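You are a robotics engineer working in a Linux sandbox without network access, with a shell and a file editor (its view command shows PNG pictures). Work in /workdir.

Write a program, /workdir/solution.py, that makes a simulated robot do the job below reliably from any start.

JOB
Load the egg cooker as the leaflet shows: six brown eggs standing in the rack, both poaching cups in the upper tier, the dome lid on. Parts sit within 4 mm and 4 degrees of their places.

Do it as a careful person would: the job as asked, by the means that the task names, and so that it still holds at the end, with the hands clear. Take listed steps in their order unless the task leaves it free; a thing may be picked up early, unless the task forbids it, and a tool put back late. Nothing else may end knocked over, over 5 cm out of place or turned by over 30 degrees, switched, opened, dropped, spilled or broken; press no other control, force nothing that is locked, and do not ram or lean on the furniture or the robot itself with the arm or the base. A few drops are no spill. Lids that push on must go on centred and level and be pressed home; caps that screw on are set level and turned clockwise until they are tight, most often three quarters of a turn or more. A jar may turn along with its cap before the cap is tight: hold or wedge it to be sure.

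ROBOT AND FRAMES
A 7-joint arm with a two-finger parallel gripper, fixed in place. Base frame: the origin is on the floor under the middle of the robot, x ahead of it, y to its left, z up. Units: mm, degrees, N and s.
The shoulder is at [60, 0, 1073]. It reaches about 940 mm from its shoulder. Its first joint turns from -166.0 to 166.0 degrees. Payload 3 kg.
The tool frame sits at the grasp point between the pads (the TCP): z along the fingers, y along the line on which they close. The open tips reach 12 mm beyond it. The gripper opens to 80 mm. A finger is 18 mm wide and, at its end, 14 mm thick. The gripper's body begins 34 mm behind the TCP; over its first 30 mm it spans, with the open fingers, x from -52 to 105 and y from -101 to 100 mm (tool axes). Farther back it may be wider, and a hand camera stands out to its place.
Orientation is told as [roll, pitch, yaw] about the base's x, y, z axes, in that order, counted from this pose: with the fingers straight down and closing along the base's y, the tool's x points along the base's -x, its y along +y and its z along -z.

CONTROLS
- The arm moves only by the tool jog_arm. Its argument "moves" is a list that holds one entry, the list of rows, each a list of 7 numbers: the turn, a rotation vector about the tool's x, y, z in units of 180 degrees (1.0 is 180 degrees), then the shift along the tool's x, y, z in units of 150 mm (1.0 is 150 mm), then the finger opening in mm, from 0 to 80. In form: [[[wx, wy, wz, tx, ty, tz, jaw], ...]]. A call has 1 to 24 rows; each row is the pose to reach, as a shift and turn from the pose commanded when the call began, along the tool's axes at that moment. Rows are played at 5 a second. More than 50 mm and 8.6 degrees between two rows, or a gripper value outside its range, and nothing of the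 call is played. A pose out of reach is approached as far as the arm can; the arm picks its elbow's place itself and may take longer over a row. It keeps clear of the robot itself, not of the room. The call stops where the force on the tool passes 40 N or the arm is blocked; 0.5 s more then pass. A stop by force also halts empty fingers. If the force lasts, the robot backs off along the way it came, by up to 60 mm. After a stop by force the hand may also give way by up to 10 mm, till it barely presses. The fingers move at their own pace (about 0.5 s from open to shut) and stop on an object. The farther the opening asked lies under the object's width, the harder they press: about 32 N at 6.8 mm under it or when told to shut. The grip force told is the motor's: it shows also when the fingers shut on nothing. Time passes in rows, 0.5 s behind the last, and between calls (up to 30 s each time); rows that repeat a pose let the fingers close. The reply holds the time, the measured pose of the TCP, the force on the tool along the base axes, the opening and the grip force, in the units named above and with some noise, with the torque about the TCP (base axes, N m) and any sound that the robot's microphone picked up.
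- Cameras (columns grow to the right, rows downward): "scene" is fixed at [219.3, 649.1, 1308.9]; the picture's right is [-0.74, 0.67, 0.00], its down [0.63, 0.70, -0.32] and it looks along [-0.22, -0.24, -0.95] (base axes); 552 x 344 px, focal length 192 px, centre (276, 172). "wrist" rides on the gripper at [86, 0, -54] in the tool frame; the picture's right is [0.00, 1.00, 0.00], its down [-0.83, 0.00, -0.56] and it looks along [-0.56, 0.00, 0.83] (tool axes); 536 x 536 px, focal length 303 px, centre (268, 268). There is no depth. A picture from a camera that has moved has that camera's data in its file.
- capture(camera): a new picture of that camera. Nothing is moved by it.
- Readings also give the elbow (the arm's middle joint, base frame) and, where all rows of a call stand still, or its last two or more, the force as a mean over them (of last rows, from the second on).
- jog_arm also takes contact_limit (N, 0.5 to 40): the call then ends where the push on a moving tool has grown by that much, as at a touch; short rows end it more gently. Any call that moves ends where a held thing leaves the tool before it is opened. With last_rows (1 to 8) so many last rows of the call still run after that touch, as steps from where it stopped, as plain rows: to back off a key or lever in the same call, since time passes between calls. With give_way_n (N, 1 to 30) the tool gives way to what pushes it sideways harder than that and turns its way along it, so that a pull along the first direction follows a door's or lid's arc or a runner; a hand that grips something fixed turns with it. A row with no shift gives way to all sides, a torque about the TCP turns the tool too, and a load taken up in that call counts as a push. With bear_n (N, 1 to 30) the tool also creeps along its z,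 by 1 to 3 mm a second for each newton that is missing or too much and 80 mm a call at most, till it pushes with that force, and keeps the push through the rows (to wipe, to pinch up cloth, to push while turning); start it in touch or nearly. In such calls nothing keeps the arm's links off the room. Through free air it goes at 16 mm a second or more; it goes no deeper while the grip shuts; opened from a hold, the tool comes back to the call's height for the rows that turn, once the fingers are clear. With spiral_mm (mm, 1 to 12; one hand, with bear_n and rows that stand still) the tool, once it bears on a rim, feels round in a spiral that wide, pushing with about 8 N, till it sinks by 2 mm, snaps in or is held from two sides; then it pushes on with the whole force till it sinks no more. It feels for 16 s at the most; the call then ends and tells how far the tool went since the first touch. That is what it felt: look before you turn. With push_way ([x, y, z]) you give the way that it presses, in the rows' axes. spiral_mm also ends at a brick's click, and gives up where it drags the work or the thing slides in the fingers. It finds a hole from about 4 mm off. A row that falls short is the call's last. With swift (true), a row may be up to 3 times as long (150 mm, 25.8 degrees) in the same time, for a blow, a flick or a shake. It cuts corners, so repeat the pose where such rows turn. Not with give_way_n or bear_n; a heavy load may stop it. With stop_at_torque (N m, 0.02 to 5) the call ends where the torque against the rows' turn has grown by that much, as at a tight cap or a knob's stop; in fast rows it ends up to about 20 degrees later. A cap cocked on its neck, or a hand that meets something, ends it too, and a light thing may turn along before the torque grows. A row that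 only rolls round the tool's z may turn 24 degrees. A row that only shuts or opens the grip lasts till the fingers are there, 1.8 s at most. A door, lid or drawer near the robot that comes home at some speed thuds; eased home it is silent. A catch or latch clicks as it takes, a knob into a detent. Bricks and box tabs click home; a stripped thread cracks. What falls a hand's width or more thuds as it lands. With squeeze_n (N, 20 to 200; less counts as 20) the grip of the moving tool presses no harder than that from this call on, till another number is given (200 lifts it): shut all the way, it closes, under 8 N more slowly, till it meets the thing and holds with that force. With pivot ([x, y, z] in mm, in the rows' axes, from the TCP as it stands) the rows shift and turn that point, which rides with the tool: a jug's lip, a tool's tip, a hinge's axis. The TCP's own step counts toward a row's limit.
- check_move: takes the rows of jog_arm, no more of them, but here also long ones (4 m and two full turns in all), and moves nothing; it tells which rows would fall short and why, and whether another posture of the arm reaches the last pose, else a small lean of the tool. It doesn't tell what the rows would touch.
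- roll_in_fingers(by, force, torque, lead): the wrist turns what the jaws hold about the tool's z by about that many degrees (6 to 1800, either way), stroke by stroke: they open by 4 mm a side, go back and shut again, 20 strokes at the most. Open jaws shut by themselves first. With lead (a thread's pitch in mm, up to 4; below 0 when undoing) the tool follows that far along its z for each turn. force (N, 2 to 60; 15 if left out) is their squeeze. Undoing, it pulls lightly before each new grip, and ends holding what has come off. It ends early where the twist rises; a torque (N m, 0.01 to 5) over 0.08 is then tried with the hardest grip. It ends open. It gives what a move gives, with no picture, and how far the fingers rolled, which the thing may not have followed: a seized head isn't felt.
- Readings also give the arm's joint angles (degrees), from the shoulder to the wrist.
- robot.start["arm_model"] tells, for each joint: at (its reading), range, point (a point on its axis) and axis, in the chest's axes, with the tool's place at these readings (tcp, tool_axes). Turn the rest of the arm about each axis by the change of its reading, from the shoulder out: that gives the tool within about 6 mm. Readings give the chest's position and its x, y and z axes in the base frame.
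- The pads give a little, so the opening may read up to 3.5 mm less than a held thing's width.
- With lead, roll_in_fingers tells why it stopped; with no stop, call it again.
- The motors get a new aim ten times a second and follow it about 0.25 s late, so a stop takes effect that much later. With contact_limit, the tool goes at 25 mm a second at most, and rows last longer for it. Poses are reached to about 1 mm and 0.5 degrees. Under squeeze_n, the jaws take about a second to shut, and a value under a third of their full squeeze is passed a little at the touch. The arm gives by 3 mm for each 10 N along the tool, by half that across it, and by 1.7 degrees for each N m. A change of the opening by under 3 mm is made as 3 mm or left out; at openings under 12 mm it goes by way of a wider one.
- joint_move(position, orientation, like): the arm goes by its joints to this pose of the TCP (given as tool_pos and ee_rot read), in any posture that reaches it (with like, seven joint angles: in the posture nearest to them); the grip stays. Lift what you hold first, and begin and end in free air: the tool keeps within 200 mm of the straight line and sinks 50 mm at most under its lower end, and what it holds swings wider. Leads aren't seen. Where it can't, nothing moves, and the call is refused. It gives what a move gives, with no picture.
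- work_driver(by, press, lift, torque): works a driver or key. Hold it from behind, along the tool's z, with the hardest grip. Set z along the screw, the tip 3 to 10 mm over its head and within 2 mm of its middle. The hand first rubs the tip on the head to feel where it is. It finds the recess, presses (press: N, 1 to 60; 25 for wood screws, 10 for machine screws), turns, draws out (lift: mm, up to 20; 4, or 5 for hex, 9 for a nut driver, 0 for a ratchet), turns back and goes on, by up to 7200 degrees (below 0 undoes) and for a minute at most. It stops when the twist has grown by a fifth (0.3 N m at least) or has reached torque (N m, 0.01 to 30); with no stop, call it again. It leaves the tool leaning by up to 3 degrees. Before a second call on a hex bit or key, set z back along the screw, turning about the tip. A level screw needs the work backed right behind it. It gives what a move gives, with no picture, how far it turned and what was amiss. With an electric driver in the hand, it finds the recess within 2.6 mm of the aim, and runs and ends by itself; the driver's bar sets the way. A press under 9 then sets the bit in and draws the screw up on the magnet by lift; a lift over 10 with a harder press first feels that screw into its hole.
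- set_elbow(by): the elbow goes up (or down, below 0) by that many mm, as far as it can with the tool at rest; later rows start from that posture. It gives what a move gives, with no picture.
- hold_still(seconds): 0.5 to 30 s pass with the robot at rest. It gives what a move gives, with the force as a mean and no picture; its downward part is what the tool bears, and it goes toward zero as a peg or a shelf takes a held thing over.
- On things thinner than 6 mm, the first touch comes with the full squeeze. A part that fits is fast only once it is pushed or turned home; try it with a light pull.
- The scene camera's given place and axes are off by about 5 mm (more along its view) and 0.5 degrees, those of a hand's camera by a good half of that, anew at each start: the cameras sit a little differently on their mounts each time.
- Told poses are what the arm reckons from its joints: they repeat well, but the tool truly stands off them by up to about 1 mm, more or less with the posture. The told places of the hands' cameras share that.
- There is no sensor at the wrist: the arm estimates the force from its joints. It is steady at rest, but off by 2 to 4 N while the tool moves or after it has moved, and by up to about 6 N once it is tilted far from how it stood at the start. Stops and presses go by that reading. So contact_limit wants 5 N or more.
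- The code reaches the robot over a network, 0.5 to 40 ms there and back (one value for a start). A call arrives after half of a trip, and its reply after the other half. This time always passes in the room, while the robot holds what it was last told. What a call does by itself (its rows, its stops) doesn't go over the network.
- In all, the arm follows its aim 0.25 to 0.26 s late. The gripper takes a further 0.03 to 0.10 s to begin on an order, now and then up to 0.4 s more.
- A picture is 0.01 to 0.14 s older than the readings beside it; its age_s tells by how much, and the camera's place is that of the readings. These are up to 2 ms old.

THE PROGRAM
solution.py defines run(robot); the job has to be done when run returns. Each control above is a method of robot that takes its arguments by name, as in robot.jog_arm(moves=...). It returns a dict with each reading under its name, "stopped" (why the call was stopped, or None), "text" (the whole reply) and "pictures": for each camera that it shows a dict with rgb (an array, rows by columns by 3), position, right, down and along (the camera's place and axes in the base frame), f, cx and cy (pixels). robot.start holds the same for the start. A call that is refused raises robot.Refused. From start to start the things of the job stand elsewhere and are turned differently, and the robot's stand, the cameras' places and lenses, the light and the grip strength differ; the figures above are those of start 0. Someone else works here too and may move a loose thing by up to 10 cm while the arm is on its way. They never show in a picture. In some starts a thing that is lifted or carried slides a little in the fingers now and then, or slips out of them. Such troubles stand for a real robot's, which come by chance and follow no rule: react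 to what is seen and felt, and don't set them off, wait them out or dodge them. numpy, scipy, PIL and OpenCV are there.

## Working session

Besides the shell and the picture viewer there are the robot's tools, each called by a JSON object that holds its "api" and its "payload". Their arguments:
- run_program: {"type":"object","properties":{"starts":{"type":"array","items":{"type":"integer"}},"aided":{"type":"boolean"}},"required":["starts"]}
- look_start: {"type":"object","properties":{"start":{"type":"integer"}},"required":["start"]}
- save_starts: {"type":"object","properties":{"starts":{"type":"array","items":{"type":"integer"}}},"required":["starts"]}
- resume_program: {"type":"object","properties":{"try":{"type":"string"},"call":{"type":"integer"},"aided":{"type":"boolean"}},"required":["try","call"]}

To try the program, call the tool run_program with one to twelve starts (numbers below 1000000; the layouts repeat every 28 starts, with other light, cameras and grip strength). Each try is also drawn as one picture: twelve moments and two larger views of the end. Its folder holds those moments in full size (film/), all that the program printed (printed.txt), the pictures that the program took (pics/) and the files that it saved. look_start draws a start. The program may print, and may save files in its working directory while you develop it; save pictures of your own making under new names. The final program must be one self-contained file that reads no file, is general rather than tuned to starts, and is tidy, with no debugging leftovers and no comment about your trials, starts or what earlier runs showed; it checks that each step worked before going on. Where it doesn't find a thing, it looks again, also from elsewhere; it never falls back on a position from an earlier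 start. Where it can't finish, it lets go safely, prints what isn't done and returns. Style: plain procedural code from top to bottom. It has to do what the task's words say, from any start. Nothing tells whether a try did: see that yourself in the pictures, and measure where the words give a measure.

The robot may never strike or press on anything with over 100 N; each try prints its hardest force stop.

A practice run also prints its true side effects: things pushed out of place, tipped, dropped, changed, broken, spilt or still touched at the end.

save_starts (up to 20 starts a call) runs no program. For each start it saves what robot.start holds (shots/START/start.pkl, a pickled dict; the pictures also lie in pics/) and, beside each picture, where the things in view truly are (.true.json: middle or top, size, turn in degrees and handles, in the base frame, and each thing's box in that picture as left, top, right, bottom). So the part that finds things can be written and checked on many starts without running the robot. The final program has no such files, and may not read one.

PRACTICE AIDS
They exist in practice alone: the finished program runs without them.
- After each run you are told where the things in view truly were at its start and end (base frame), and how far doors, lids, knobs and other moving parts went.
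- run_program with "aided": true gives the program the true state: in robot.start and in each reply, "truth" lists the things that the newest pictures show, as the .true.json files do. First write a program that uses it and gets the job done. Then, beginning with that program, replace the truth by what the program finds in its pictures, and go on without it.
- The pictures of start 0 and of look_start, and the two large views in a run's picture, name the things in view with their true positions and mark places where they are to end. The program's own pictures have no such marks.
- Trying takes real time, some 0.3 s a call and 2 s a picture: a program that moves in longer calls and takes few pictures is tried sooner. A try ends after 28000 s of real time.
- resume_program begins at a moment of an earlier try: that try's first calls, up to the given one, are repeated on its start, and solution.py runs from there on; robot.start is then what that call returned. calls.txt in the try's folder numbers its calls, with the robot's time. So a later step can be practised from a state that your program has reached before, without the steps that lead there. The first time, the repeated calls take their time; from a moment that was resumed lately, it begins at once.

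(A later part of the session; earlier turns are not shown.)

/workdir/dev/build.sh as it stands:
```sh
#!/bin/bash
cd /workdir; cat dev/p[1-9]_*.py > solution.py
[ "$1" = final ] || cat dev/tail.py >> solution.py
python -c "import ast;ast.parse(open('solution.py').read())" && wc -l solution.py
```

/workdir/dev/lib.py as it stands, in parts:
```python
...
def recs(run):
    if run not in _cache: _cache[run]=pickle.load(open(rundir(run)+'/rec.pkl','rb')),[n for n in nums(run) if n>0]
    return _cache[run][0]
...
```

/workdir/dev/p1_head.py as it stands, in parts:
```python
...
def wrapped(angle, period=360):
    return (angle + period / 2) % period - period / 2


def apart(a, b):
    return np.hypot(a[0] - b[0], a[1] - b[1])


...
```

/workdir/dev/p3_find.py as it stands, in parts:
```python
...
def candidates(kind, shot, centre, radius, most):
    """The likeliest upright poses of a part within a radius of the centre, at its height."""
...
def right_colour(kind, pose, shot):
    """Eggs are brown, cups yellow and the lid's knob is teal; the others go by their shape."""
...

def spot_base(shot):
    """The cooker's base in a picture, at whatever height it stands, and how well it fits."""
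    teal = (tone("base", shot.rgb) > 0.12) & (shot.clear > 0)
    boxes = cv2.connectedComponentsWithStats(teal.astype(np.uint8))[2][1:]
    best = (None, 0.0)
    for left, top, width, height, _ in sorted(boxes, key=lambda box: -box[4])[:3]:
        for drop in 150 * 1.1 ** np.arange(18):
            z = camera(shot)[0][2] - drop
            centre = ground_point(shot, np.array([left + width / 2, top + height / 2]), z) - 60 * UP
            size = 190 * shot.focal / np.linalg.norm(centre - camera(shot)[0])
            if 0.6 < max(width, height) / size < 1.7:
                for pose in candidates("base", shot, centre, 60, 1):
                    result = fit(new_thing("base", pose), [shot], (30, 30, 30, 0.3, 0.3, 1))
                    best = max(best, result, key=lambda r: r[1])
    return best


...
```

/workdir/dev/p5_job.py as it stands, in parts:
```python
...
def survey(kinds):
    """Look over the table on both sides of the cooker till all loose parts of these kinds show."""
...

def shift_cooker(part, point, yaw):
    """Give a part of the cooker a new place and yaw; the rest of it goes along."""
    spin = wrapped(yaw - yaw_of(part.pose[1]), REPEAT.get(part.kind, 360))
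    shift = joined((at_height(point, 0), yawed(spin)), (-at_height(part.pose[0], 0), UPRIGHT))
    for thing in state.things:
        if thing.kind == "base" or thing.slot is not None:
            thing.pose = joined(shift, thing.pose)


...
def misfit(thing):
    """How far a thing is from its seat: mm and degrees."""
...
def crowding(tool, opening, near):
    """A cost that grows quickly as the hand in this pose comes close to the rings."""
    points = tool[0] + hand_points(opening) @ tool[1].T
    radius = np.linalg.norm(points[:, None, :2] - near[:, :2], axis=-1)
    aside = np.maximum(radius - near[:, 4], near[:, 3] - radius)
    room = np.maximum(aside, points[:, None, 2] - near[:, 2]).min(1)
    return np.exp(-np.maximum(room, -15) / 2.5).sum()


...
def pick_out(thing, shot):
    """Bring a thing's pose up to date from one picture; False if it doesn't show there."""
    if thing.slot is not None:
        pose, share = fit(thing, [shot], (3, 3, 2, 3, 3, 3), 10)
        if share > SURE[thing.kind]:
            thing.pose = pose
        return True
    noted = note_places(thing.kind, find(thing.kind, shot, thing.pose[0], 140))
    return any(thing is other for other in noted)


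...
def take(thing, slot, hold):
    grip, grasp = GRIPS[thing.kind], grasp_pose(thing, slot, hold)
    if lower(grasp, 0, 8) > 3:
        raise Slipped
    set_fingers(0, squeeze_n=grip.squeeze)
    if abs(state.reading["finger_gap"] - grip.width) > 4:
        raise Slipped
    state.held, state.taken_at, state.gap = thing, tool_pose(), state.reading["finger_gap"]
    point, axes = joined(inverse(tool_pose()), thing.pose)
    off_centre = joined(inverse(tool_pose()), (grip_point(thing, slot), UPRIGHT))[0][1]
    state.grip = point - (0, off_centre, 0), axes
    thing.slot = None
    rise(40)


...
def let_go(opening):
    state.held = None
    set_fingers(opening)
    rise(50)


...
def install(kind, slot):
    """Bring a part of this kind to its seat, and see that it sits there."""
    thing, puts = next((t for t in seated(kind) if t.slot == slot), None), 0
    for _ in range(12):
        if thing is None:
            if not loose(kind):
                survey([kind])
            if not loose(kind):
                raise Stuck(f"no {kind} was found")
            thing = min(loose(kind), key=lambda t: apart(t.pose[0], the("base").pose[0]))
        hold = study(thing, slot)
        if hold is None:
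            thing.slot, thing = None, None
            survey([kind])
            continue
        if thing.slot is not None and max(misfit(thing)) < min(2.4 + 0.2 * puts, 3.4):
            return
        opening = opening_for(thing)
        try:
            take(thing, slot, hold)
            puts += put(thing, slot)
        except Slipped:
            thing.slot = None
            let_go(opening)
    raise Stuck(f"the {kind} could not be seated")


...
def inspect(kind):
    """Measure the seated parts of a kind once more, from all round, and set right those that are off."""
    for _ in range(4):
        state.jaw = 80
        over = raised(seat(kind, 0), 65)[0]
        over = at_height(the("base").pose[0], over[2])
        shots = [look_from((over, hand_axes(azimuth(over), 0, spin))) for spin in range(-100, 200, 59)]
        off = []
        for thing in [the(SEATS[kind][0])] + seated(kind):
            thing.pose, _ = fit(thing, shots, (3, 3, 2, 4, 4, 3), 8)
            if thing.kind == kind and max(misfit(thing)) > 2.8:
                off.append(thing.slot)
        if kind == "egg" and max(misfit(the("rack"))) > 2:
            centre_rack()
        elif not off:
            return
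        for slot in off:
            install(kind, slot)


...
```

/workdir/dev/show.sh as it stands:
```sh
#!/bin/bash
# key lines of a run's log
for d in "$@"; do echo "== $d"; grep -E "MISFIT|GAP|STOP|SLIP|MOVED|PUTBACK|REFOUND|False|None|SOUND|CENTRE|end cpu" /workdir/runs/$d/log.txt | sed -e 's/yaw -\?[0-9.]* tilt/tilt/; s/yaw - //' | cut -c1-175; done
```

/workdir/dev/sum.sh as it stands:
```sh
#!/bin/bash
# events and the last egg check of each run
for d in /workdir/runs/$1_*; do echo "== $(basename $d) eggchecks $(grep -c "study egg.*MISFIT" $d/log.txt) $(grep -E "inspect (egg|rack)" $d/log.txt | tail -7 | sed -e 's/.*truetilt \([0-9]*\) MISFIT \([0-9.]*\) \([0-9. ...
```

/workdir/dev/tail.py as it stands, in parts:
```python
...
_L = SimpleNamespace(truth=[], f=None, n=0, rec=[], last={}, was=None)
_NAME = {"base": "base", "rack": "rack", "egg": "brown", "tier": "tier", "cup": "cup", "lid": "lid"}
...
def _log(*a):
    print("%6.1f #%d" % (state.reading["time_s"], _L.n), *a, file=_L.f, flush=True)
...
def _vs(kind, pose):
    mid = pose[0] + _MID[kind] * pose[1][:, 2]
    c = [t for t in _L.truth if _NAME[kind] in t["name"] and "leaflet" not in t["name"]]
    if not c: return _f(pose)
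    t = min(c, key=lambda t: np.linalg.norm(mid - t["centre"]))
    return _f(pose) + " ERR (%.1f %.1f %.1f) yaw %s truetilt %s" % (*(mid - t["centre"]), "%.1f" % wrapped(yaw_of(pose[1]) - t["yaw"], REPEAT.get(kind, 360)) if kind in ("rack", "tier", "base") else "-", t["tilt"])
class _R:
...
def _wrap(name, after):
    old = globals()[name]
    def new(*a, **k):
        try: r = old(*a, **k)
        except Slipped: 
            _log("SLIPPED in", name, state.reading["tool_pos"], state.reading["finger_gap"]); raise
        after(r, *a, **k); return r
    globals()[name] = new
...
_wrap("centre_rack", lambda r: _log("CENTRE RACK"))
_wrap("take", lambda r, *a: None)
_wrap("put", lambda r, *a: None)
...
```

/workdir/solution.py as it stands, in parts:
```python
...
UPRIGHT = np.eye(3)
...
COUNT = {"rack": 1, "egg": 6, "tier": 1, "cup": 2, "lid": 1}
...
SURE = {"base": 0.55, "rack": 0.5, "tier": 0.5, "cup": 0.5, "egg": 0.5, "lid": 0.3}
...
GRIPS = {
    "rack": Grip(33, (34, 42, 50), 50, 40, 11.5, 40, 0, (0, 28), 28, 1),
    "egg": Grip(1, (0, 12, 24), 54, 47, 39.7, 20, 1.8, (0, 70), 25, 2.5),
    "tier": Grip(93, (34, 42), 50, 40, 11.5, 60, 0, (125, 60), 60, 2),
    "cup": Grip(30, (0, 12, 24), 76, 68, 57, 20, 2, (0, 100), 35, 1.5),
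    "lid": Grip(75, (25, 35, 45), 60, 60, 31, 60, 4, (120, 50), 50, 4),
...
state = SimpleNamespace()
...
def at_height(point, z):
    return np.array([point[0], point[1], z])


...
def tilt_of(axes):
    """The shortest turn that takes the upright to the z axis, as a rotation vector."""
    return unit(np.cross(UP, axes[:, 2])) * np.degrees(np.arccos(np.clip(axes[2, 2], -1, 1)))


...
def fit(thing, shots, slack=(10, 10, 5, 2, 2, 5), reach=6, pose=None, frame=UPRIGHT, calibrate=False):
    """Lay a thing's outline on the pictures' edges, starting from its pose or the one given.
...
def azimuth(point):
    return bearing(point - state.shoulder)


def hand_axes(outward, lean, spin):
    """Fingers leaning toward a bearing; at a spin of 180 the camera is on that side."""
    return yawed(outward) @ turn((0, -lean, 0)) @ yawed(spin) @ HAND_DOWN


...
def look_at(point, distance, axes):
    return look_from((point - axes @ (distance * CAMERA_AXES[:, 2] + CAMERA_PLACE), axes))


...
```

{"api": "run_program", "payload": {"starts": [11,12,17,18,19,20,21,22,23,24,25,26], "aided": true}}

```text
start 11: the program ran to its end; ended at 743 s after 388 calls; force stops 0; side effects: none; picture: runs/018_start11/film.png
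truly, at the start (base frame, mm): egg cooker base middle [393.0, 603.0, 770.0], turned -42.0 degrees; egg rack middle [281.0, 835.0, 773.0], turned -37.0 degrees; brown egg middle [74.0, 736.0, 783.0], turned -49.0 degrees; brown egg middle [115.0, 689.0, 783.0], turned -49.0 degrees; brown egg middle [156.0, 643.0, 783.0], turned -49.0 degrees; brown egg middle [121.0, 777.0, 783.0], turned -49.0 degrees; brown egg middle [162.0, 730.0, 783.0], turned -49.0 degrees; brown egg middle [203.0, 684.0, 783.0], turned -49.0 degrees; upper tier middle [502.0, 366.0, 801.0], turned -24.0 degrees; poaching cup middle [599.0, 237.0, 762.0], turned -44.0 degrees; poaching cup middle [669.0, 309.0, 762.0], turned -44.0 degrees; dome lid middle [647.0, 516.0, 789.0], turned -44.0 degrees; pink egg holder middle [139.0, 710.0, 756.0], turned -49.0 degrees; grey cutting board middle [214.0, 775.0, 744.0], turned -49.0 degrees
truly, at the end (base frame, mm): egg cooker base middle [393.0, 603.0, 770.0], turned -42.0 degrees; egg rack middle [394.0, 604.0, 809.0], turned -43.0 degrees; upper tier middle [394.0, 603.0, 845.0], turned -42.0 degrees; poaching cup middle [427.0, 574.0, 860.0], turned 18.0 degrees; poaching cup middle [361.0, 633.0, 860.0], turned 17.0 degrees; dome lid middle [394.0, 602.0, 903.0], turned -23.0 degrees; grey cutting board middle [214.0, 775.0, 744.0], turned -49.0 degrees; egg cooker leaflet middle [598.0, 878.0, 873.0], turned -43.0 degrees; pink egg holder middle [138.0, 709.0, 756.0], turned -49.0 degrees; black cutting board middle [615.0, 404.0, 744.0], turned -44.0 degrees
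The egg cooker is loaded.

start 12: the program ran to its end; ended at 752 s after 390 calls; force stops 0; side effects: none; picture: runs/018_start12/film.png
truly, at the start (base frame, mm): egg cooker base middle [403.0, 590.0, 770.0], turned -26.0 degrees; egg rack middle [269.0, 858.0, 773.0], turned -32.0 degrees; brown egg middle [70.0, 744.0, 783.0], turned -45.0 degrees; brown egg middle [115.0, 701.0, 783.0], turned -45.0 degrees; brown egg middle [159.0, 658.0, 783.0], turned -45.0 degrees; brown egg middle [114.0, 789.0, 783.0], turned -45.0 degrees; brown egg middle [158.0, 745.0, 783.0], turned -45.0 degrees; brown egg middle [202.0, 702.0, 783.0], turned -45.0 degrees; upper tier middle [522.0, 359.0, 801.0], turned -28.0 degrees; poaching cup middle [611.0, 224.0, 762.0], turned -48.0 degrees; poaching cup middle [685.0, 291.0, 762.0], turned -48.0 degrees; dome lid middle [675.0, 499.0, 789.0], turned -48.0 degrees; pink egg holder middle [136.0, 723.0, 756.0], turned -44.0 degrees
truly, at the end (base frame, mm): egg cooker base middle [403.0, 590.0, 770.0], turned -26.0 degrees; egg rack middle [404.0, 591.0, 809.0], turned -86.0 degrees; upper tier middle [403.0, 590.0, 845.0], turned -26.0 degrees; poaching cup middle [442.0, 571.0, 860.0], turned 46.0 degrees; poaching cup middle [363.0, 609.0, 860.0], turned 34.0 degrees; dome lid middle [403.0, 591.0, 903.0], turned -25.0 degrees; grey cutting board middle [206.0, 794.0, 744.0], turned -44.0 degrees; egg cooker leaflet middle [668.0, 839.0, 873.0], turned -49.0 degrees; pink egg holder middle [136.0, 723.0, 756.0], turned -44.0 degrees; black cutting board middle [636.0, 389.0, 744.0], turned -48.0 degrees
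The egg cooker is loaded.

start 17: the program ran to its end; ended at 739 s after 384 calls; force stops 0; side effects: none; picture: runs/018_start17/film.png
truly, at the start (base frame, mm): egg cooker base middle [404.0, 631.0, 770.0], turned -50.0 degrees; egg rack middle [268.0, 844.0, 773.0], turned -32.0 degrees; brown egg middle [71.0, 727.0, 783.0], turned -44.0 degrees; brown egg middle [116.0, 684.0, 783.0], turned -44.0 degrees; brown egg middle [161.0, 642.0, 783.0], turned -44.0 degrees; brown egg middle [113.0, 772.0, 783.0], turned -44.0 degrees; brown egg middle [158.0, 729.0, 783.0], turned -44.0 degrees; brown egg middle [203.0, 687.0, 783.0], turned -44.0 degrees; upper tier middle [491.0, 368.0, 801.0], turned -24.0 degrees; poaching cup middle [587.0, 238.0, 762.0], turned -44.0 degrees; poaching cup middle [657.0, 309.0, 762.0], turned -44.0 degrees; dome lid middle [636.0, 516.0, 789.0], turned -44.0 degrees; black cutting board middle [604.0, 404.0, 744.0], turned -44.0 degrees
truly, at the end (base frame, mm): egg cooker base middle [404.0, 631.0, 770.0], turned -50.0 degrees; egg rack middle [403.0, 632.0, 809.0], turned -51.0 degrees; upper tier middle [404.0, 632.0, 845.0], turned -51.0 degrees; poaching cup middle [432.0, 598.0, 860.0], turned 13.0 degrees; poaching cup middle [376.0, 666.0, 860.0], turned 13.0 degrees; dome lid middle [403.0, 631.0, 903.0], turned -23.0 degrees; grey cutting board middle [206.0, 779.0, 744.0], turned -44.0 degrees; egg cooker leaflet middle [696.0, 797.0, 873.0], turned -40.0 degrees; pink egg holder middle [138.0, 708.0, 756.0], turned -43.0 degrees; black cutting board middle [604.0, 404.0, 744.0], turned -44.0 degrees
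The egg cooker is loaded.

start 18: the program ran to its end; ended at 741 s after 395 calls; force stops 0; side effects: none; picture: runs/018_start18/film.png
truly, at the start (base frame, mm): egg cooker base middle [385.0, 599.0, 770.0], turned -44.0 degrees; egg rack middle [275.0, 848.0, 773.0], turned -33.0 degrees; brown egg middle [74.0, 738.0, 783.0], turned -46.0 degrees; brown egg middle [117.0, 694.0, 783.0], turned -46.0 degrees; brown egg middle [161.0, 649.0, 783.0], turned -46.0 degrees; brown egg middle [118.0, 781.0, 783.0], turned -46.0 degrees; brown egg middle [162.0, 737.0, 783.0], turned -46.0 degrees; brown egg middle [205.0, 693.0, 783.0], turned -46.0 degrees; upper tier middle [497.0, 389.0, 801.0], turned -30.0 degrees; poaching cup middle [580.0, 250.0, 762.0], turned -50.0 degrees; poaching cup middle [657.0, 314.0, 762.0], turned -50.0 degrees; dome lid middle [656.0, 522.0, 789.0], turned -50.0 degrees; pink egg holder middle [140.0, 715.0, 756.0], turned -45.0 degrees
truly, at the end (base frame, mm): egg cooker base middle [385.0, 599.0, 770.0], turned -44.0 degrees; egg rack middle [385.0, 600.0, 809.0], turned -45.0 degrees; upper tier middle [385.0, 600.0, 845.0], turned -44.0 degrees; poaching cup middle [417.0, 569.0, 860.0], turned 14.0 degrees; poaching cup middle [353.0, 631.0, 860.0], turned 8.0 degrees; dome lid middle [384.0, 600.0, 903.0], turned -28.0 degrees; grey cutting board middle [211.0, 785.0, 744.0], turned -45.0 degrees; pink egg holder middle [140.0, 716.0, 756.0], turned -45.0 degrees; black cutting board middle [613.0, 414.0, 744.0], turned -50.0 degrees; egg cooker leaflet middle [658.0, 869.0, 873.0], turned -46.0 degrees
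The egg cooker is loaded.

start 19: the program ran to its end; ended at 732 s after 381 calls; force stops 0; side effects: none; picture: runs/018_start19/film.png
truly, at the start (base frame, mm): egg cooker base middle [362.0, 586.0, 770.0], turned -37.0 degrees; egg rack middle [276.0, 850.0, 773.0], turned -32.0 degrees; brown egg middle [78.0, 735.0, 783.0], turned -45.0 degrees; brown egg middle [123.0, 692.0, 783.0], turned -45.0 degrees; brown egg middle [167.0, 649.0, 783.0], turned -45.0 degrees; brown egg middle [121.0, 779.0, 783.0], turned -45.0 degrees; brown egg middle [166.0, 736.0, 783.0], turned -45.0 degrees; brown egg middle [210.0, 693.0, 783.0], turned -45.0 degrees; upper tier middle [499.0, 376.0, 801.0], turned -27.0 degrees; poaching cup middle [588.0, 241.0, 762.0], turned -47.0 degrees; poaching cup middle [662.0, 309.0, 762.0], turned -47.0 degrees; dome lid middle [652.0, 517.0, 789.0], turned -47.0 degrees; black cutting board middle [613.0, 407.0, 744.0], turned -47.0 degrees
truly, at the end (base frame, mm): egg cooker base middle [362.0, 586.0, 770.0], turned -37.0 degrees; egg rack middle [363.0, 588.0, 809.0], turned -38.0 degrees; upper tier middle [363.0, 587.0, 845.0], turned -38.0 degrees; poaching cup middle [399.0, 561.0, 860.0], turned 23.0 degrees; poaching cup middle [328.0, 614.0, 860.0], turned 23.0 degrees; dome lid middle [362.0, 586.0, 903.0], turned -25.0 degrees; pink egg holder middle [145.0, 714.0, 756.0], turned -44.0 degrees; grey cutting board middle [214.0, 785.0, 744.0], turned -44.0 degrees; black cutting board middle [613.0, 407.0, 744.0], turned -47.0 degrees
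The egg cooker is loaded.

start 20: the program ran to its end; ended at 733 s after 391 calls; force stops 0; side effects: none; picture: runs/018_start20/film.png
truly, at the start (base frame, mm): egg cooker base middle [408.0, 620.0, 770.0], turned -44.0 degrees; egg rack middle [277.0, 846.0, 773.0], turned -36.0 degrees; brown egg middle [71.0, 745.0, 783.0], turned -49.0 degrees; brown egg middle [113.0, 699.0, 783.0], turned -49.0 degrees; brown egg middle [154.0, 652.0, 783.0], turned -49.0 degrees; brown egg middle [117.0, 786.0, 783.0], turned -49.0 degrees; brown egg middle [159.0, 740.0, 783.0], turned -49.0 degrees; brown egg middle [200.0, 694.0, 783.0], turned -49.0 degrees; upper tier middle [495.0, 365.0, 801.0], turned -21.0 degrees; poaching cup middle [599.0, 241.0, 762.0], turned -41.0 degrees; poaching cup middle [664.0, 316.0, 762.0], turned -41.0 degrees; dome lid middle [632.0, 521.0, 789.0], turned -41.0 degrees; black cutting board middle [605.0, 408.0, 744.0], turned -41.0 degrees
truly, at the end (base frame, mm): egg cooker base middle [408.0, 620.0, 770.0], turned -44.0 degrees; egg rack middle [409.0, 622.0, 809.0], turned -45.0 degrees; upper tier middle [409.0, 620.0, 845.0], turned -45.0 degrees; poaching cup middle [441.0, 589.0, 860.0], turned 19.0 degrees; poaching cup middle [378.0, 651.0, 860.0], turned 16.0 degrees; dome lid middle [409.0, 619.0, 903.0], turned -20.0 degrees; grey cutting board middle [210.0, 786.0, 744.0], turned -48.0 degrees; egg cooker leaflet middle [613.0, 897.0, 873.0], turned -44.0 degrees; pink egg holder middle [136.0, 719.0, 756.0], turned -48.0 degrees; black cutting board middle [605.0, 408.0, 744.0], turned -41.0 degrees
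The egg cooker is loaded.

start 21: the program ran to its end; ended at 736 s after 382 calls; force stops 0; side effects: none; picture: runs/018_start21/film.png
truly, at the start (base frame, mm): egg cooker base middle [386.0, 599.0, 770.0], turned -47.0 degrees; egg rack middle [280.0, 852.0, 773.0], turned -34.0 degrees; brown egg middle [77.0, 745.0, 783.0], turned -47.0 degrees; brown egg middle [120.0, 700.0, 783.0], turned -47.0 degrees; brown egg middle [163.0, 655.0, 783.0], turned -47.0 degrees; brown egg middle [122.0, 787.0, 783.0], turned -47.0 degrees; brown egg middle [165.0, 743.0, 783.0], turned -47.0 degrees; brown egg middle [208.0, 698.0, 783.0], turned -47.0 degrees; upper tier middle [506.0, 363.0, 801.0], turned -27.0 degrees; poaching cup middle [596.0, 228.0, 762.0], turned -47.0 degrees; poaching cup middle [670.0, 297.0, 762.0], turned -47.0 degrees; dome lid middle [658.0, 504.0, 789.0], turned -47.0 degrees; black cutting board middle [620.0, 394.0, 744.0], turned -47.0 degrees
truly, at the end (base frame, mm): egg cooker base middle [386.0, 599.0, 770.0], turned -47.0 degrees; egg rack middle [387.0, 600.0, 809.0], turned -47.0 degrees; brown egg middle [438.0, 612.0, 807.0], turned -30.0 degrees; upper tier middle [387.0, 599.0, 845.0], turned -46.0 degrees; poaching cup middle [417.0, 567.0, 860.0], turned 14.0 degrees; poaching cup middle [356.0, 632.0, 860.0], turned 14.0 degrees; dome lid middle [387.0, 598.0, 903.0], turned -25.0 degrees; grey cutting board middle [215.0, 790.0, 744.0], turned -46.0 degrees; pink egg holder middle [143.0, 722.0, 756.0], turned -46.0 degrees; black cutting board middle [620.0, 394.0, 744.0], turned -47.0 degrees
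The egg cooker is loaded.

start 22: the program ran to its end; ended at 813 s after 413 calls; force stops 0; side effects: none; picture: runs/018_start22/film.png
truly, at the start (base frame, mm): egg cooker base middle [388.0, 604.0, 770.0], turned -53.0 degrees; egg rack middle [281.0, 858.0, 773.0], turned -37.0 degrees; brown egg middle [72.0, 762.0, 783.0], turned -50.0 degrees; brown egg middle [113.0, 715.0, 783.0], turned -50.0 degrees; brown egg middle [153.0, 668.0, 783.0], turned -50.0 degrees; brown egg middle [119.0, 802.0, 783.0], turned -50.0 degrees; brown egg middle [160.0, 755.0, 783.0], turned -50.0 degrees; brown egg middle [200.0, 708.0, 783.0], turned -50.0 degrees; upper tier middle [516.0, 366.0, 801.0], turned -25.0 degrees; poaching cup middle [612.0, 236.0, 762.0], turned -45.0 degrees; poaching cup middle [683.0, 307.0, 762.0], turned -45.0 degrees; dome lid middle [663.0, 514.0, 789.0], turned -45.0 degrees; black cutting board middle [629.0, 402.0, 744.0], turned -45.0 degrees
truly, at the end (base frame, mm): egg cooker base middle [388.0, 604.0, 770.0], turned -53.0 degrees; egg rack middle [389.0, 606.0, 809.0], turned -53.0 degrees; brown egg middle [409.0, 653.0, 807.0], turned -87.0 degrees; upper tier middle [388.0, 603.0, 845.0], turned -53.0 degrees; poaching cup middle [414.0, 569.0, 860.0], turned 4.0 degrees; poaching cup middle [361.0, 638.0, 860.0], turned 7.0 degrees; dome lid middle [388.0, 602.0, 903.0], turned -23.0 degrees; grey cutting board middle [212.0, 799.0, 744.0], turned -49.0 degrees; pink egg holder middle [136.0, 736.0, 756.0], turned -49.0 degrees; egg cooker leaflet middle [574.0, 908.0, 873.0], turned -45.0 degrees
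The egg cooker is loaded.

start 23: the program ran to its end; ended at 772 s after 404 calls; force stops 0; side effects: none; picture: runs/018_start23/film.png
truly, at the start (base frame, mm): egg cooker base middle [362.0, 572.0, 770.0], turned -49.0 degrees; egg rack middle [273.0, 852.0, 773.0], turned -29.0 degrees; brown egg middle [81.0, 728.0, 783.0], turned -42.0 degrees; brown egg middle [127.0, 687.0, 783.0], turned -42.0 degrees; brown egg middle [174.0, 646.0, 783.0], turned -42.0 degrees; brown egg middle [122.0, 774.0, 783.0], turned -42.0 degrees; brown egg middle [168.0, 733.0, 783.0], turned -42.0 degrees; brown egg middle [215.0, 692.0, 783.0], turned -42.0 degrees; upper tier middle [503.0, 386.0, 801.0], turned -24.0 degrees; poaching cup middle [601.0, 257.0, 762.0], turned -44.0 degrees; poaching cup middle [670.0, 329.0, 762.0], turned -44.0 degrees; dome lid middle [647.0, 535.0, 789.0], turned -44.0 degrees
truly, at the end (base frame, mm): egg cooker base middle [362.0, 572.0, 770.0], turned -49.0 degrees; egg rack middle [363.0, 574.0, 809.0], turned -49.0 degrees; upper tier middle [363.0, 572.0, 845.0], turned -49.0 degrees; poaching cup middle [392.0, 540.0, 860.0], turned 16.0 degrees; poaching cup middle [333.0, 606.0, 860.0], turned 6.0 degrees; dome lid middle [362.0, 572.0, 903.0], turned -20.0 degrees; pink egg holder middle [148.0, 710.0, 756.0], turned -41.0 degrees; grey cutting board middle [214.0, 785.0, 744.0], turned -41.0 degrees; black cutting board middle [615.0, 423.0, 744.0], turned -44.0 degrees
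The egg cooker is loaded.

start 24: the program ran to its end; ended at 734 s after 390 calls; force stops 0; side effects: none; picture: runs/018_start24/film.png
truly, at the start (base frame, mm): egg cooker base middle [376.0, 583.0, 770.0], turned -48.0 degrees; egg rack middle [279.0, 857.0, 773.0], turned -28.0 degrees; brown egg middle [89.0, 729.0, 783.0], turned -41.0 degrees; brown egg middle [137.0, 689.0, 783.0], turned -41.0 degrees; brown egg middle [184.0, 649.0, 783.0], turned -41.0 degrees; brown egg middle [129.0, 776.0, 783.0], turned -41.0 degrees; brown egg middle [177.0, 736.0, 783.0], turned -41.0 degrees; brown egg middle [224.0, 696.0, 783.0], turned -41.0 degrees; upper tier middle [500.0, 373.0, 801.0], turned -27.0 degrees; poaching cup middle [591.0, 239.0, 762.0], turned -47.0 degrees; poaching cup middle [664.0, 307.0, 762.0], turned -47.0 degrees; dome lid middle [652.0, 515.0, 789.0], turned -47.0 degrees
truly, at the end (base frame, mm): egg cooker base middle [376.0, 583.0, 770.0], turned -48.0 degrees; egg rack middle [377.0, 584.0, 809.0], turned -49.0 degrees; brown egg middle [394.0, 633.0, 807.0], turned -75.0 degrees; upper tier middle [376.0, 583.0, 845.0], turned -48.0 degrees; poaching cup middle [405.0, 550.0, 860.0], turned 13.0 degrees; poaching cup middle [347.0, 616.0, 860.0], turned 9.0 degrees; dome lid middle [376.0, 583.0, 903.0], turned -26.0 degrees; pink egg holder middle [157.0, 713.0, 756.0], turned -40.0 degrees; grey cutting board middle [221.0, 789.0, 744.0], turned -40.0 degrees; black cutting board middle [614.0, 404.0, 744.0], turned -47.0 degrees
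The egg cooker is loaded.

start 25: the program ran to its end; ended at 710 s after 367 calls; force stops 0; side effects: none; picture: runs/018_start25/film.png
truly, at the start (base frame, mm): egg cooker base middle [360.0, 590.0, 770.0], turned -48.0 degrees; egg rack middle [272.0, 847.0, 773.0], turned -32.0 degrees; brown egg middle [75.0, 730.0, 783.0], turned -44.0 degrees; brown egg middle [120.0, 687.0, 783.0], turned -44.0 degrees; brown egg middle [165.0, 645.0, 783.0], turned -44.0 degrees; brown egg middle [118.0, 775.0, 783.0], turned -44.0 degrees; brown egg middle [162.0, 732.0, 783.0], turned -44.0 degrees; brown egg middle [207.0, 689.0, 783.0], turned -44.0 degrees; upper tier middle [514.0, 369.0, 801.0], turned -24.0 degrees; poaching cup middle [611.0, 239.0, 762.0], turned -44.0 degrees; poaching cup middle [681.0, 311.0, 762.0], turned -44.0 degrees; dome lid middle [660.0, 518.0, 789.0], turned -44.0 degrees; pink egg holder middle [141.0, 710.0, 756.0], turned -44.0 degrees
truly, at the end (base frame, mm): egg cooker base middle [360.0, 591.0, 770.0], turned -48.0 degrees; egg rack middle [361.0, 592.0, 809.0], turned -48.0 degrees; upper tier middle [360.0, 591.0, 845.0], turned -48.0 degrees; poaching cup middle [390.0, 558.0, 860.0], turned 16.0 degrees; poaching cup middle [330.0, 624.0, 860.0], turned 16.0 degrees; dome lid middle [360.0, 590.0, 903.0], turned -20.0 degrees; pink egg holder middle [141.0, 710.0, 756.0], turned -44.0 degrees; grey cutting board middle [210.0, 782.0, 744.0], turned -44.0 degrees
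The egg cooker is loaded.

start 26: the program ran to its end; ended at 739 s after 382 calls; force stops 0; side effects: none; picture: runs/018_start26/film.png
truly, at the start (base frame, mm): egg cooker base middle [389.0, 598.0, 770.0], turned -51.0 degrees; egg rack middle [271.0, 853.0, 773.0], turned -28.0 degrees; brown egg middle [81.0, 724.0, 783.0], turned -41.0 degrees; brown egg middle [129.0, 684.0, 783.0], turned -41.0 degrees; brown egg middle [177.0, 645.0, 783.0], turned -41.0 degrees; brown egg middle [121.0, 772.0, 783.0], turned -41.0 degrees; brown egg middle [169.0, 732.0, 783.0], turned -41.0 degrees; brown egg middle [216.0, 692.0, 783.0], turned -41.0 degrees; upper tier middle [507.0, 373.0, 801.0], turned -23.0 degrees; poaching cup middle [606.0, 245.0, 762.0], turned -43.0 degrees; poaching cup middle [675.0, 318.0, 762.0], turned -43.0 degrees; dome lid middle [650.0, 525.0, 789.0], turned -43.0 degrees; pink egg holder middle [149.0, 708.0, 756.0], turned -40.0 degrees
truly, at the end (base frame, mm): egg cooker base middle [389.0, 598.0, 770.0], turned -51.0 degrees; egg rack middle [390.0, 599.0, 809.0], turned -52.0 degrees; upper tier middle [389.0, 598.0, 845.0], turned -51.0 degrees; poaching cup middle [417.0, 565.0, 860.0], turned 13.0 degrees; poaching cup middle [362.0, 633.0, 860.0], turned 7.0 degrees; dome lid middle [388.0, 598.0, 903.0], turned -22.0 degrees; pink egg holder middle [149.0, 708.0, 756.0], turned -40.0 degrees; grey cutting board middle [213.0, 784.0, 744.0], turned -40.0 degrees; black cutting board middle [619.0, 412.0, 744.0], turned -43.0 degrees; egg cooker leaflet middle [652.0, 867.0, 873.0], turned -47.0 degrees
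The egg cooker is loaded.
```

```bash
cd /workdir; dev/sum.sh 018; cp solution.py dev/solution_018.py
```

```text
== 018_start11 eggchecks 6 0(1.2,1.1) 0(0.3,0.4) 2(0.5,1.9) 1(0.3,2.2) 2(0.6,0.9) 1(0.3,0.7) 2(0.3,0.8)  The egg cooker is loaded.
== 018_start12 eggchecks 6 0(1.2,0.5) 1(0.3,0.7) 1(0.4,1.0) 2(0.2,1.6) 1(0.2,1.8) 1(0.1,1.3) 3(0.6,2.3)  The egg cooker is loaded.
== 018_start17 eggchecks 6 0(1.6,0.2) 2(0.3,1.9) 1(0.3,0.6) 0(0.2,0.5) 2(0.2,1.0) 2(0.2,1.6) 2(0.6,1.1)  The egg cooker is loaded.
== 018_start18 eggchecks 6 0(1.7,0.6) 2(0.1,1.5) 2(0.2,1.2) 1(0.2,1.2) 2(0.3,1.7) 1(0.1,1.2) 1(0.3,0.3)  The egg cooker is loaded.
== 018_start19 eggchecks 6 0(1.4,0.3) 1(0.4,1.3) 2(0.3,1.8) 0(0.2,1.4) 0(0.2,1.0) 2(0.2,2.3) 2(0.0,1.2)  The egg cooker is loaded.
== 018_start20 eggchecks 6 0(1.5,0.5) 1(0.2,1.0) 2(0.3,1.2) 1(0.3,0.2) 3(0.6,1.8) 1(0.2,0.1) 0(0.1,0.6)  The egg cooker is loaded.
== 018_start21 eggchecks 6 0(1.0,0.3) 2(0.4,1.6) 2(0.5,1.3) 1(0.2,0.6) 2(0.4,0.9) 1(0.3,1.1) 0(0.3,0.8)  The egg cooker is loaded.
== 018_start22 eggchecks 6 0(0.9,0.5) 2(0.4,1.2) 1(0.3,0.4) 2(0.6,1.6) 1(0.3,2.0) 1(0.2,0.6) 1(0.5,2.0)  The egg cooker is loaded.
 642.2 #94 STOP stopped in row 12: the held thing left the tool; the commanded pose is now the measured one [476.7, 462.4, 969.8] 33.4 [-0.4, 1.4, -0.9]
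 642.2 #94 GAP cup 57.3 -> 33.4 from [612. 235. 818.] to [476.7, 462.4, 969.8] taken [612. 235. 779.]
 642.2 #94 SOUND ['heard: thud']
 645.4 #94 SLIPPED in put [476.7, 462.4, 969.8] 33.4
 655.1 #95 MOVED? poaching cup [502.0, 417.0, 762.0] -33.0 0 212
 655.1 #95 study cup 180 None [611.9 234.8 748.2] yaw 0.0 tilt(0.7 0.0) ERR (110.1 -182.2 0.7) yaw - truetilt 0 share 1.00 
 761.4 #111 MOVED? dome lid [603.0, 449.0, 789.0] -44.0 0 88
== 018_start23 eggchecks 7 0(1.4,0.3) 2(0.5,0.7) 1(0.0,2.2) 2(0.4,1.0) 1(0.3,1.0) 2(0.5,2.7) 1(0.3,1.4)  The egg cooker is loaded.
== 018_start24 eggchecks 6 0(1.7,0.5) 1(0.5,1.7) 2(0.4,1.0) 2(0.6,2.3) 1(0.3,0.2) 2(0.2,1.5) 1(0.4,0.2)  The egg cooker is loaded.
== 018_start25 eggchecks 6 0(1.5,0.7) 0(0.1,0.9) 3(0.2,2.5) 1(0.2,0.7) 1(0.3,0.8) 3(0.5,2.2) 1(0.3,0.1)  The egg cooker is loaded.
== 018_start26 eggchecks 6 0(1.3,0.8) 1(0.3,0.4) 1(0.4,0.7) 3(0.1,1.6) 1(0.2,2.5) 2(0.3,2.7) 2(0.6,0.7)  The egg cooker is loaded.
```

```bash
cd /workdir; export OMP_NUM_THREADS=1 OPENBLAS_NUM_THREADS=1; python - <<'E'
exec(open('/workdir/dev/lib.py').read())
A=[];B=[];late=[]
for d in sorted(glob.glob('/workdir/runs/01[6-8]_*')):
    run=os.path.basename(d); L=open(d+'/log.txt').read().split('\n'); last={}
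    for l in L:
        m=re.search(r'#(\d+) (study|inspect) egg (\d+).*tilt\((\S+) (\S+)\).*truetilt (\d+).*MISFIT (\S+) (\S+)',l)
        if not m: continue
        v=np.array([float(m[4]),float(m[5])])
        if m[2]=='study': last[m[3]]=v; A.append((np.linalg.norm(v),int(m[6])))
        else: B.append((np.linalg.norm(v),int(m[6]),np.linalg.norm((v+last[m[3]])/2),*(v-last[m[3]]))); k=int(m[1])
    R=recs(run)
    e0=[t for t in R[k-1]['truth'] if 'brown' in t['name']]
    for t in e0:
        seen=[(r['n'],x['tilt'],x['yaw']) for r in R[k:] for x in r['truth'] if 'brown' in x['name'] and apart(x['centre'],t['centre'])<8]
        if seen: late.append((t['tilt'],seen[-1][1],seen[-1][0]-k,wrapped(seen[-1][2]-t['yaw'])))
A=np.array(A);B=np.array(B);late=np.array(late)
print('study',(A[:,1]-A[:,0]).mean(),(A[:,1]-A[:,0]).std(),np.bincount(A[:,1].astype(int)))
print('insp',(B[:,1]-B[:,0]).mean(),(B[:,1]-B[:,0]).std(),np.bincount(B[:,1].astype(int)),'avg',(B[:,1]-B[:,2]).mean(),(B[:,1]-B[:,2]).std(),B[:,3:].mean(0),B[:,3:].std(0))
print(len(late),np.unique(late[:,1]-late[:,0],return_counts=True),np.bincount(late[:,1].astype(int)),late[:,2].mean(),np.abs(late[:,3]).max())
print(recs(run)[20]['truth'][0])
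E
```

```text
study 0.06545804197375567 0.67621378094689 [15 72 40  8  0  0  1]
insp 0.14391193663898622 0.6887374179355302 [10 63 50  9] avg 0.25224779482167836 0.5944771507927189 [0.06287879 0.06212121] [0.73910319 0.5745262 ]
132 (array([-1.,  0.,  1.,  2.]), array([  4, 106,  21,   1])) [ 9 52 56 15] 31.818181818181817 2.0
{'name': 'egg cooker base', 'centre': [389.0, 598.0, 770.0], 'size': [191.0, 191.0, 60.0], 'yaw': -51.0, 'tilt': 0, 'foot_top_z': [740.0, 800.0]}
```

```bash
cd /workdir; python - <<'E'
def rep(a,b):
    global s
    assert s.count(a)==1,(s.count(a),a)
    s=s.replace(a,b)
p='/workdir/dev/p3_find.py'; s=open(p).read()
rep('''def spot_base(shot):''','''def spot_fallen(thing, shots):
    """The pose of a part that fell near its noted place, at any height and leaning too, and its fit."""
    kind, best = thing.kind, (thing.pose, 0.0)
    others = [t.pose[0] for t in state.things if t.kind == kind and t is not thing]
    for z in state.table + np.arange(0, 160, 12):
        for pose in candidates(kind, shots[0], at_height(thing.pose[0], z), 170, len(others) + 2):
            if right_colour(kind, pose, shots[0]):
                pose, share = fit(thing, shots, (15, 15, 15, 10, 10, 10), 20, pose)
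                if share > best[1] and all(apart(pose[0], other) > 25 for other in others):
                    best = pose, share
    return best


def spot_base(shot):''')
open(p,'w').write(s)
p='/workdir/dev/p5_job.py'; s=open(p).read()
rep('''def shift_cooker(''','''def hunt(thing):
    """Look from three sides for a part that has fallen or is missing; True if it was found."""
    centre = at_height(thing.pose[0], state.table + 60)
    state.jaw = 80
    shots = [look_at(centre, 330, hand_axes(azimuth(centre), lean, spin))
             for lean, spin in ((34, 180), (10, 90), (0, 0))]
    pose, share = spot_fallen(thing, shots)
    if share > SURE[thing.kind]:
        thing.pose = pose
    return share > SURE[thing.kind]


def shift_cooker(''')
rep('''    if thing.slot is not None:
        pose, share = fit(thing, [shot], (3, 3, 2, 3, 3, 3), 10)
''','''    if thing.slot is not None or np.linalg.norm(tilt_of(thing.pose[1])) > 5:
        pose, share = fit(thing, [shot], (3, 3, 2, 3, 3, 3), 10)
''')
rep('''        if hold is None:
            thing.slot, thing = None, None
            survey([kind])
            continue
''','''        if hold is None:
            thing.slot = None
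            if not hunt(thing):
                thing = None
                survey([kind])
            continue
''')
rep('''            thing.slot = None
            let_go(opening)
''','''            thing.slot, thing.pose = None, (at_height(state.aim[0], thing.pose[0][2]), UPRIGHT)
            let_go(opening)
            if not hunt(thing):
                thing = None
                survey([kind])
''')
rep('''    room = np.maximum(aside, points[:, None, 2] - near[:, 2]).min(1)
''','''    room = np.maximum(aside, points[:, None, 2] - near[:, 2]).min(1)
    room = np.minimum(room, points[:, 2] - state.table)
''')
rep("min(2.4 + 0.2 * puts, 3.4)","min(2.1 + 0.2 * puts, 3.4)")
rep("max(misfit(thing)) > 2.8","max(misfit(thing)) > 2.6")
open(p,'w').write(s)
p='/workdir/dev/tail.py'; s=open(p).read()
rep('''_wrap("take",''','''_wrap("hunt", lambda r, t: _log("HUNT", t.kind, r, _vs(t.kind, t.pose), "share %.2f" % _L.hshare, [(x["centre"], x["tilt"]) for x in _L.truth if _NAME[t.kind] in x["name"] and "leaflet" not in x["name"]]))
def _sf(r, *a): _L.hshare = r[1]
_wrap("spot_fallen", _sf)
_wrap("take",''')
open(p,'w').write(s)
E
sed -i 's/GAP|STOP/HUNT|DROP|GAP|STOP/' dev/sum.sh dev/show.sh
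cat > dev/exp_drop.py <<'E'

# ================= practice: let parts fall on purpose
_D = SimpleNamespace(rng=None, rows=0, at=None, left=dict(DROPS))
_jog = _R.jog_arm
def _jog_drop(s, **k):
    if _D.rng is None: _D.rng = np.random.default_rng(int(s.start["pictures"]["scene"]["rgb"].astype(int).sum()))
    if not state.held: _D.at = None; return _jog(s, **k)
    if _D.at is None:
        _D.rows = 0; _D.at = int(_D.rng.integers(*ROWS)) if _D.left.get(state.held.kind, 0) > 0 else 10**6
    rows = k["moves"][0]
    if _D.rows + len(rows) <= _D.at:
        _D.rows += len(rows); return _jog(s, **k)
    n = _D.at - _D.rows; wide = GRIPS[state.held.kind].width + 12
    cut = rows[:n + 3]; cut = cut + [cut[-1]] * (n + 4 - len(cut))
    r = dict(_jog(s, moves=[[row[:6] + [wide if i >= n else row[6]] for i, row in enumerate(cut)]]))
    _log("DROP", state.held.kind, "row", _D.at, r["tool_pos"]); _D.left[state.held.kind] -= 1
    r["finger_gap"], r["stopped"] = 0.0, "dropped"; _D.at = None
    return r
_R.jog_arm = _jog_drop
if NO_EGGS:
    del COUNT["egg"]
E
dev/build.sh; echo 'DROPS=dict(rack=2,tier=2,cup=3,lid=2); ROWS=(6,42); NO_EGGS=True' >> solution.py; cat dev/exp_drop.py >> solution.py
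```

```text
1144 solution.py
```

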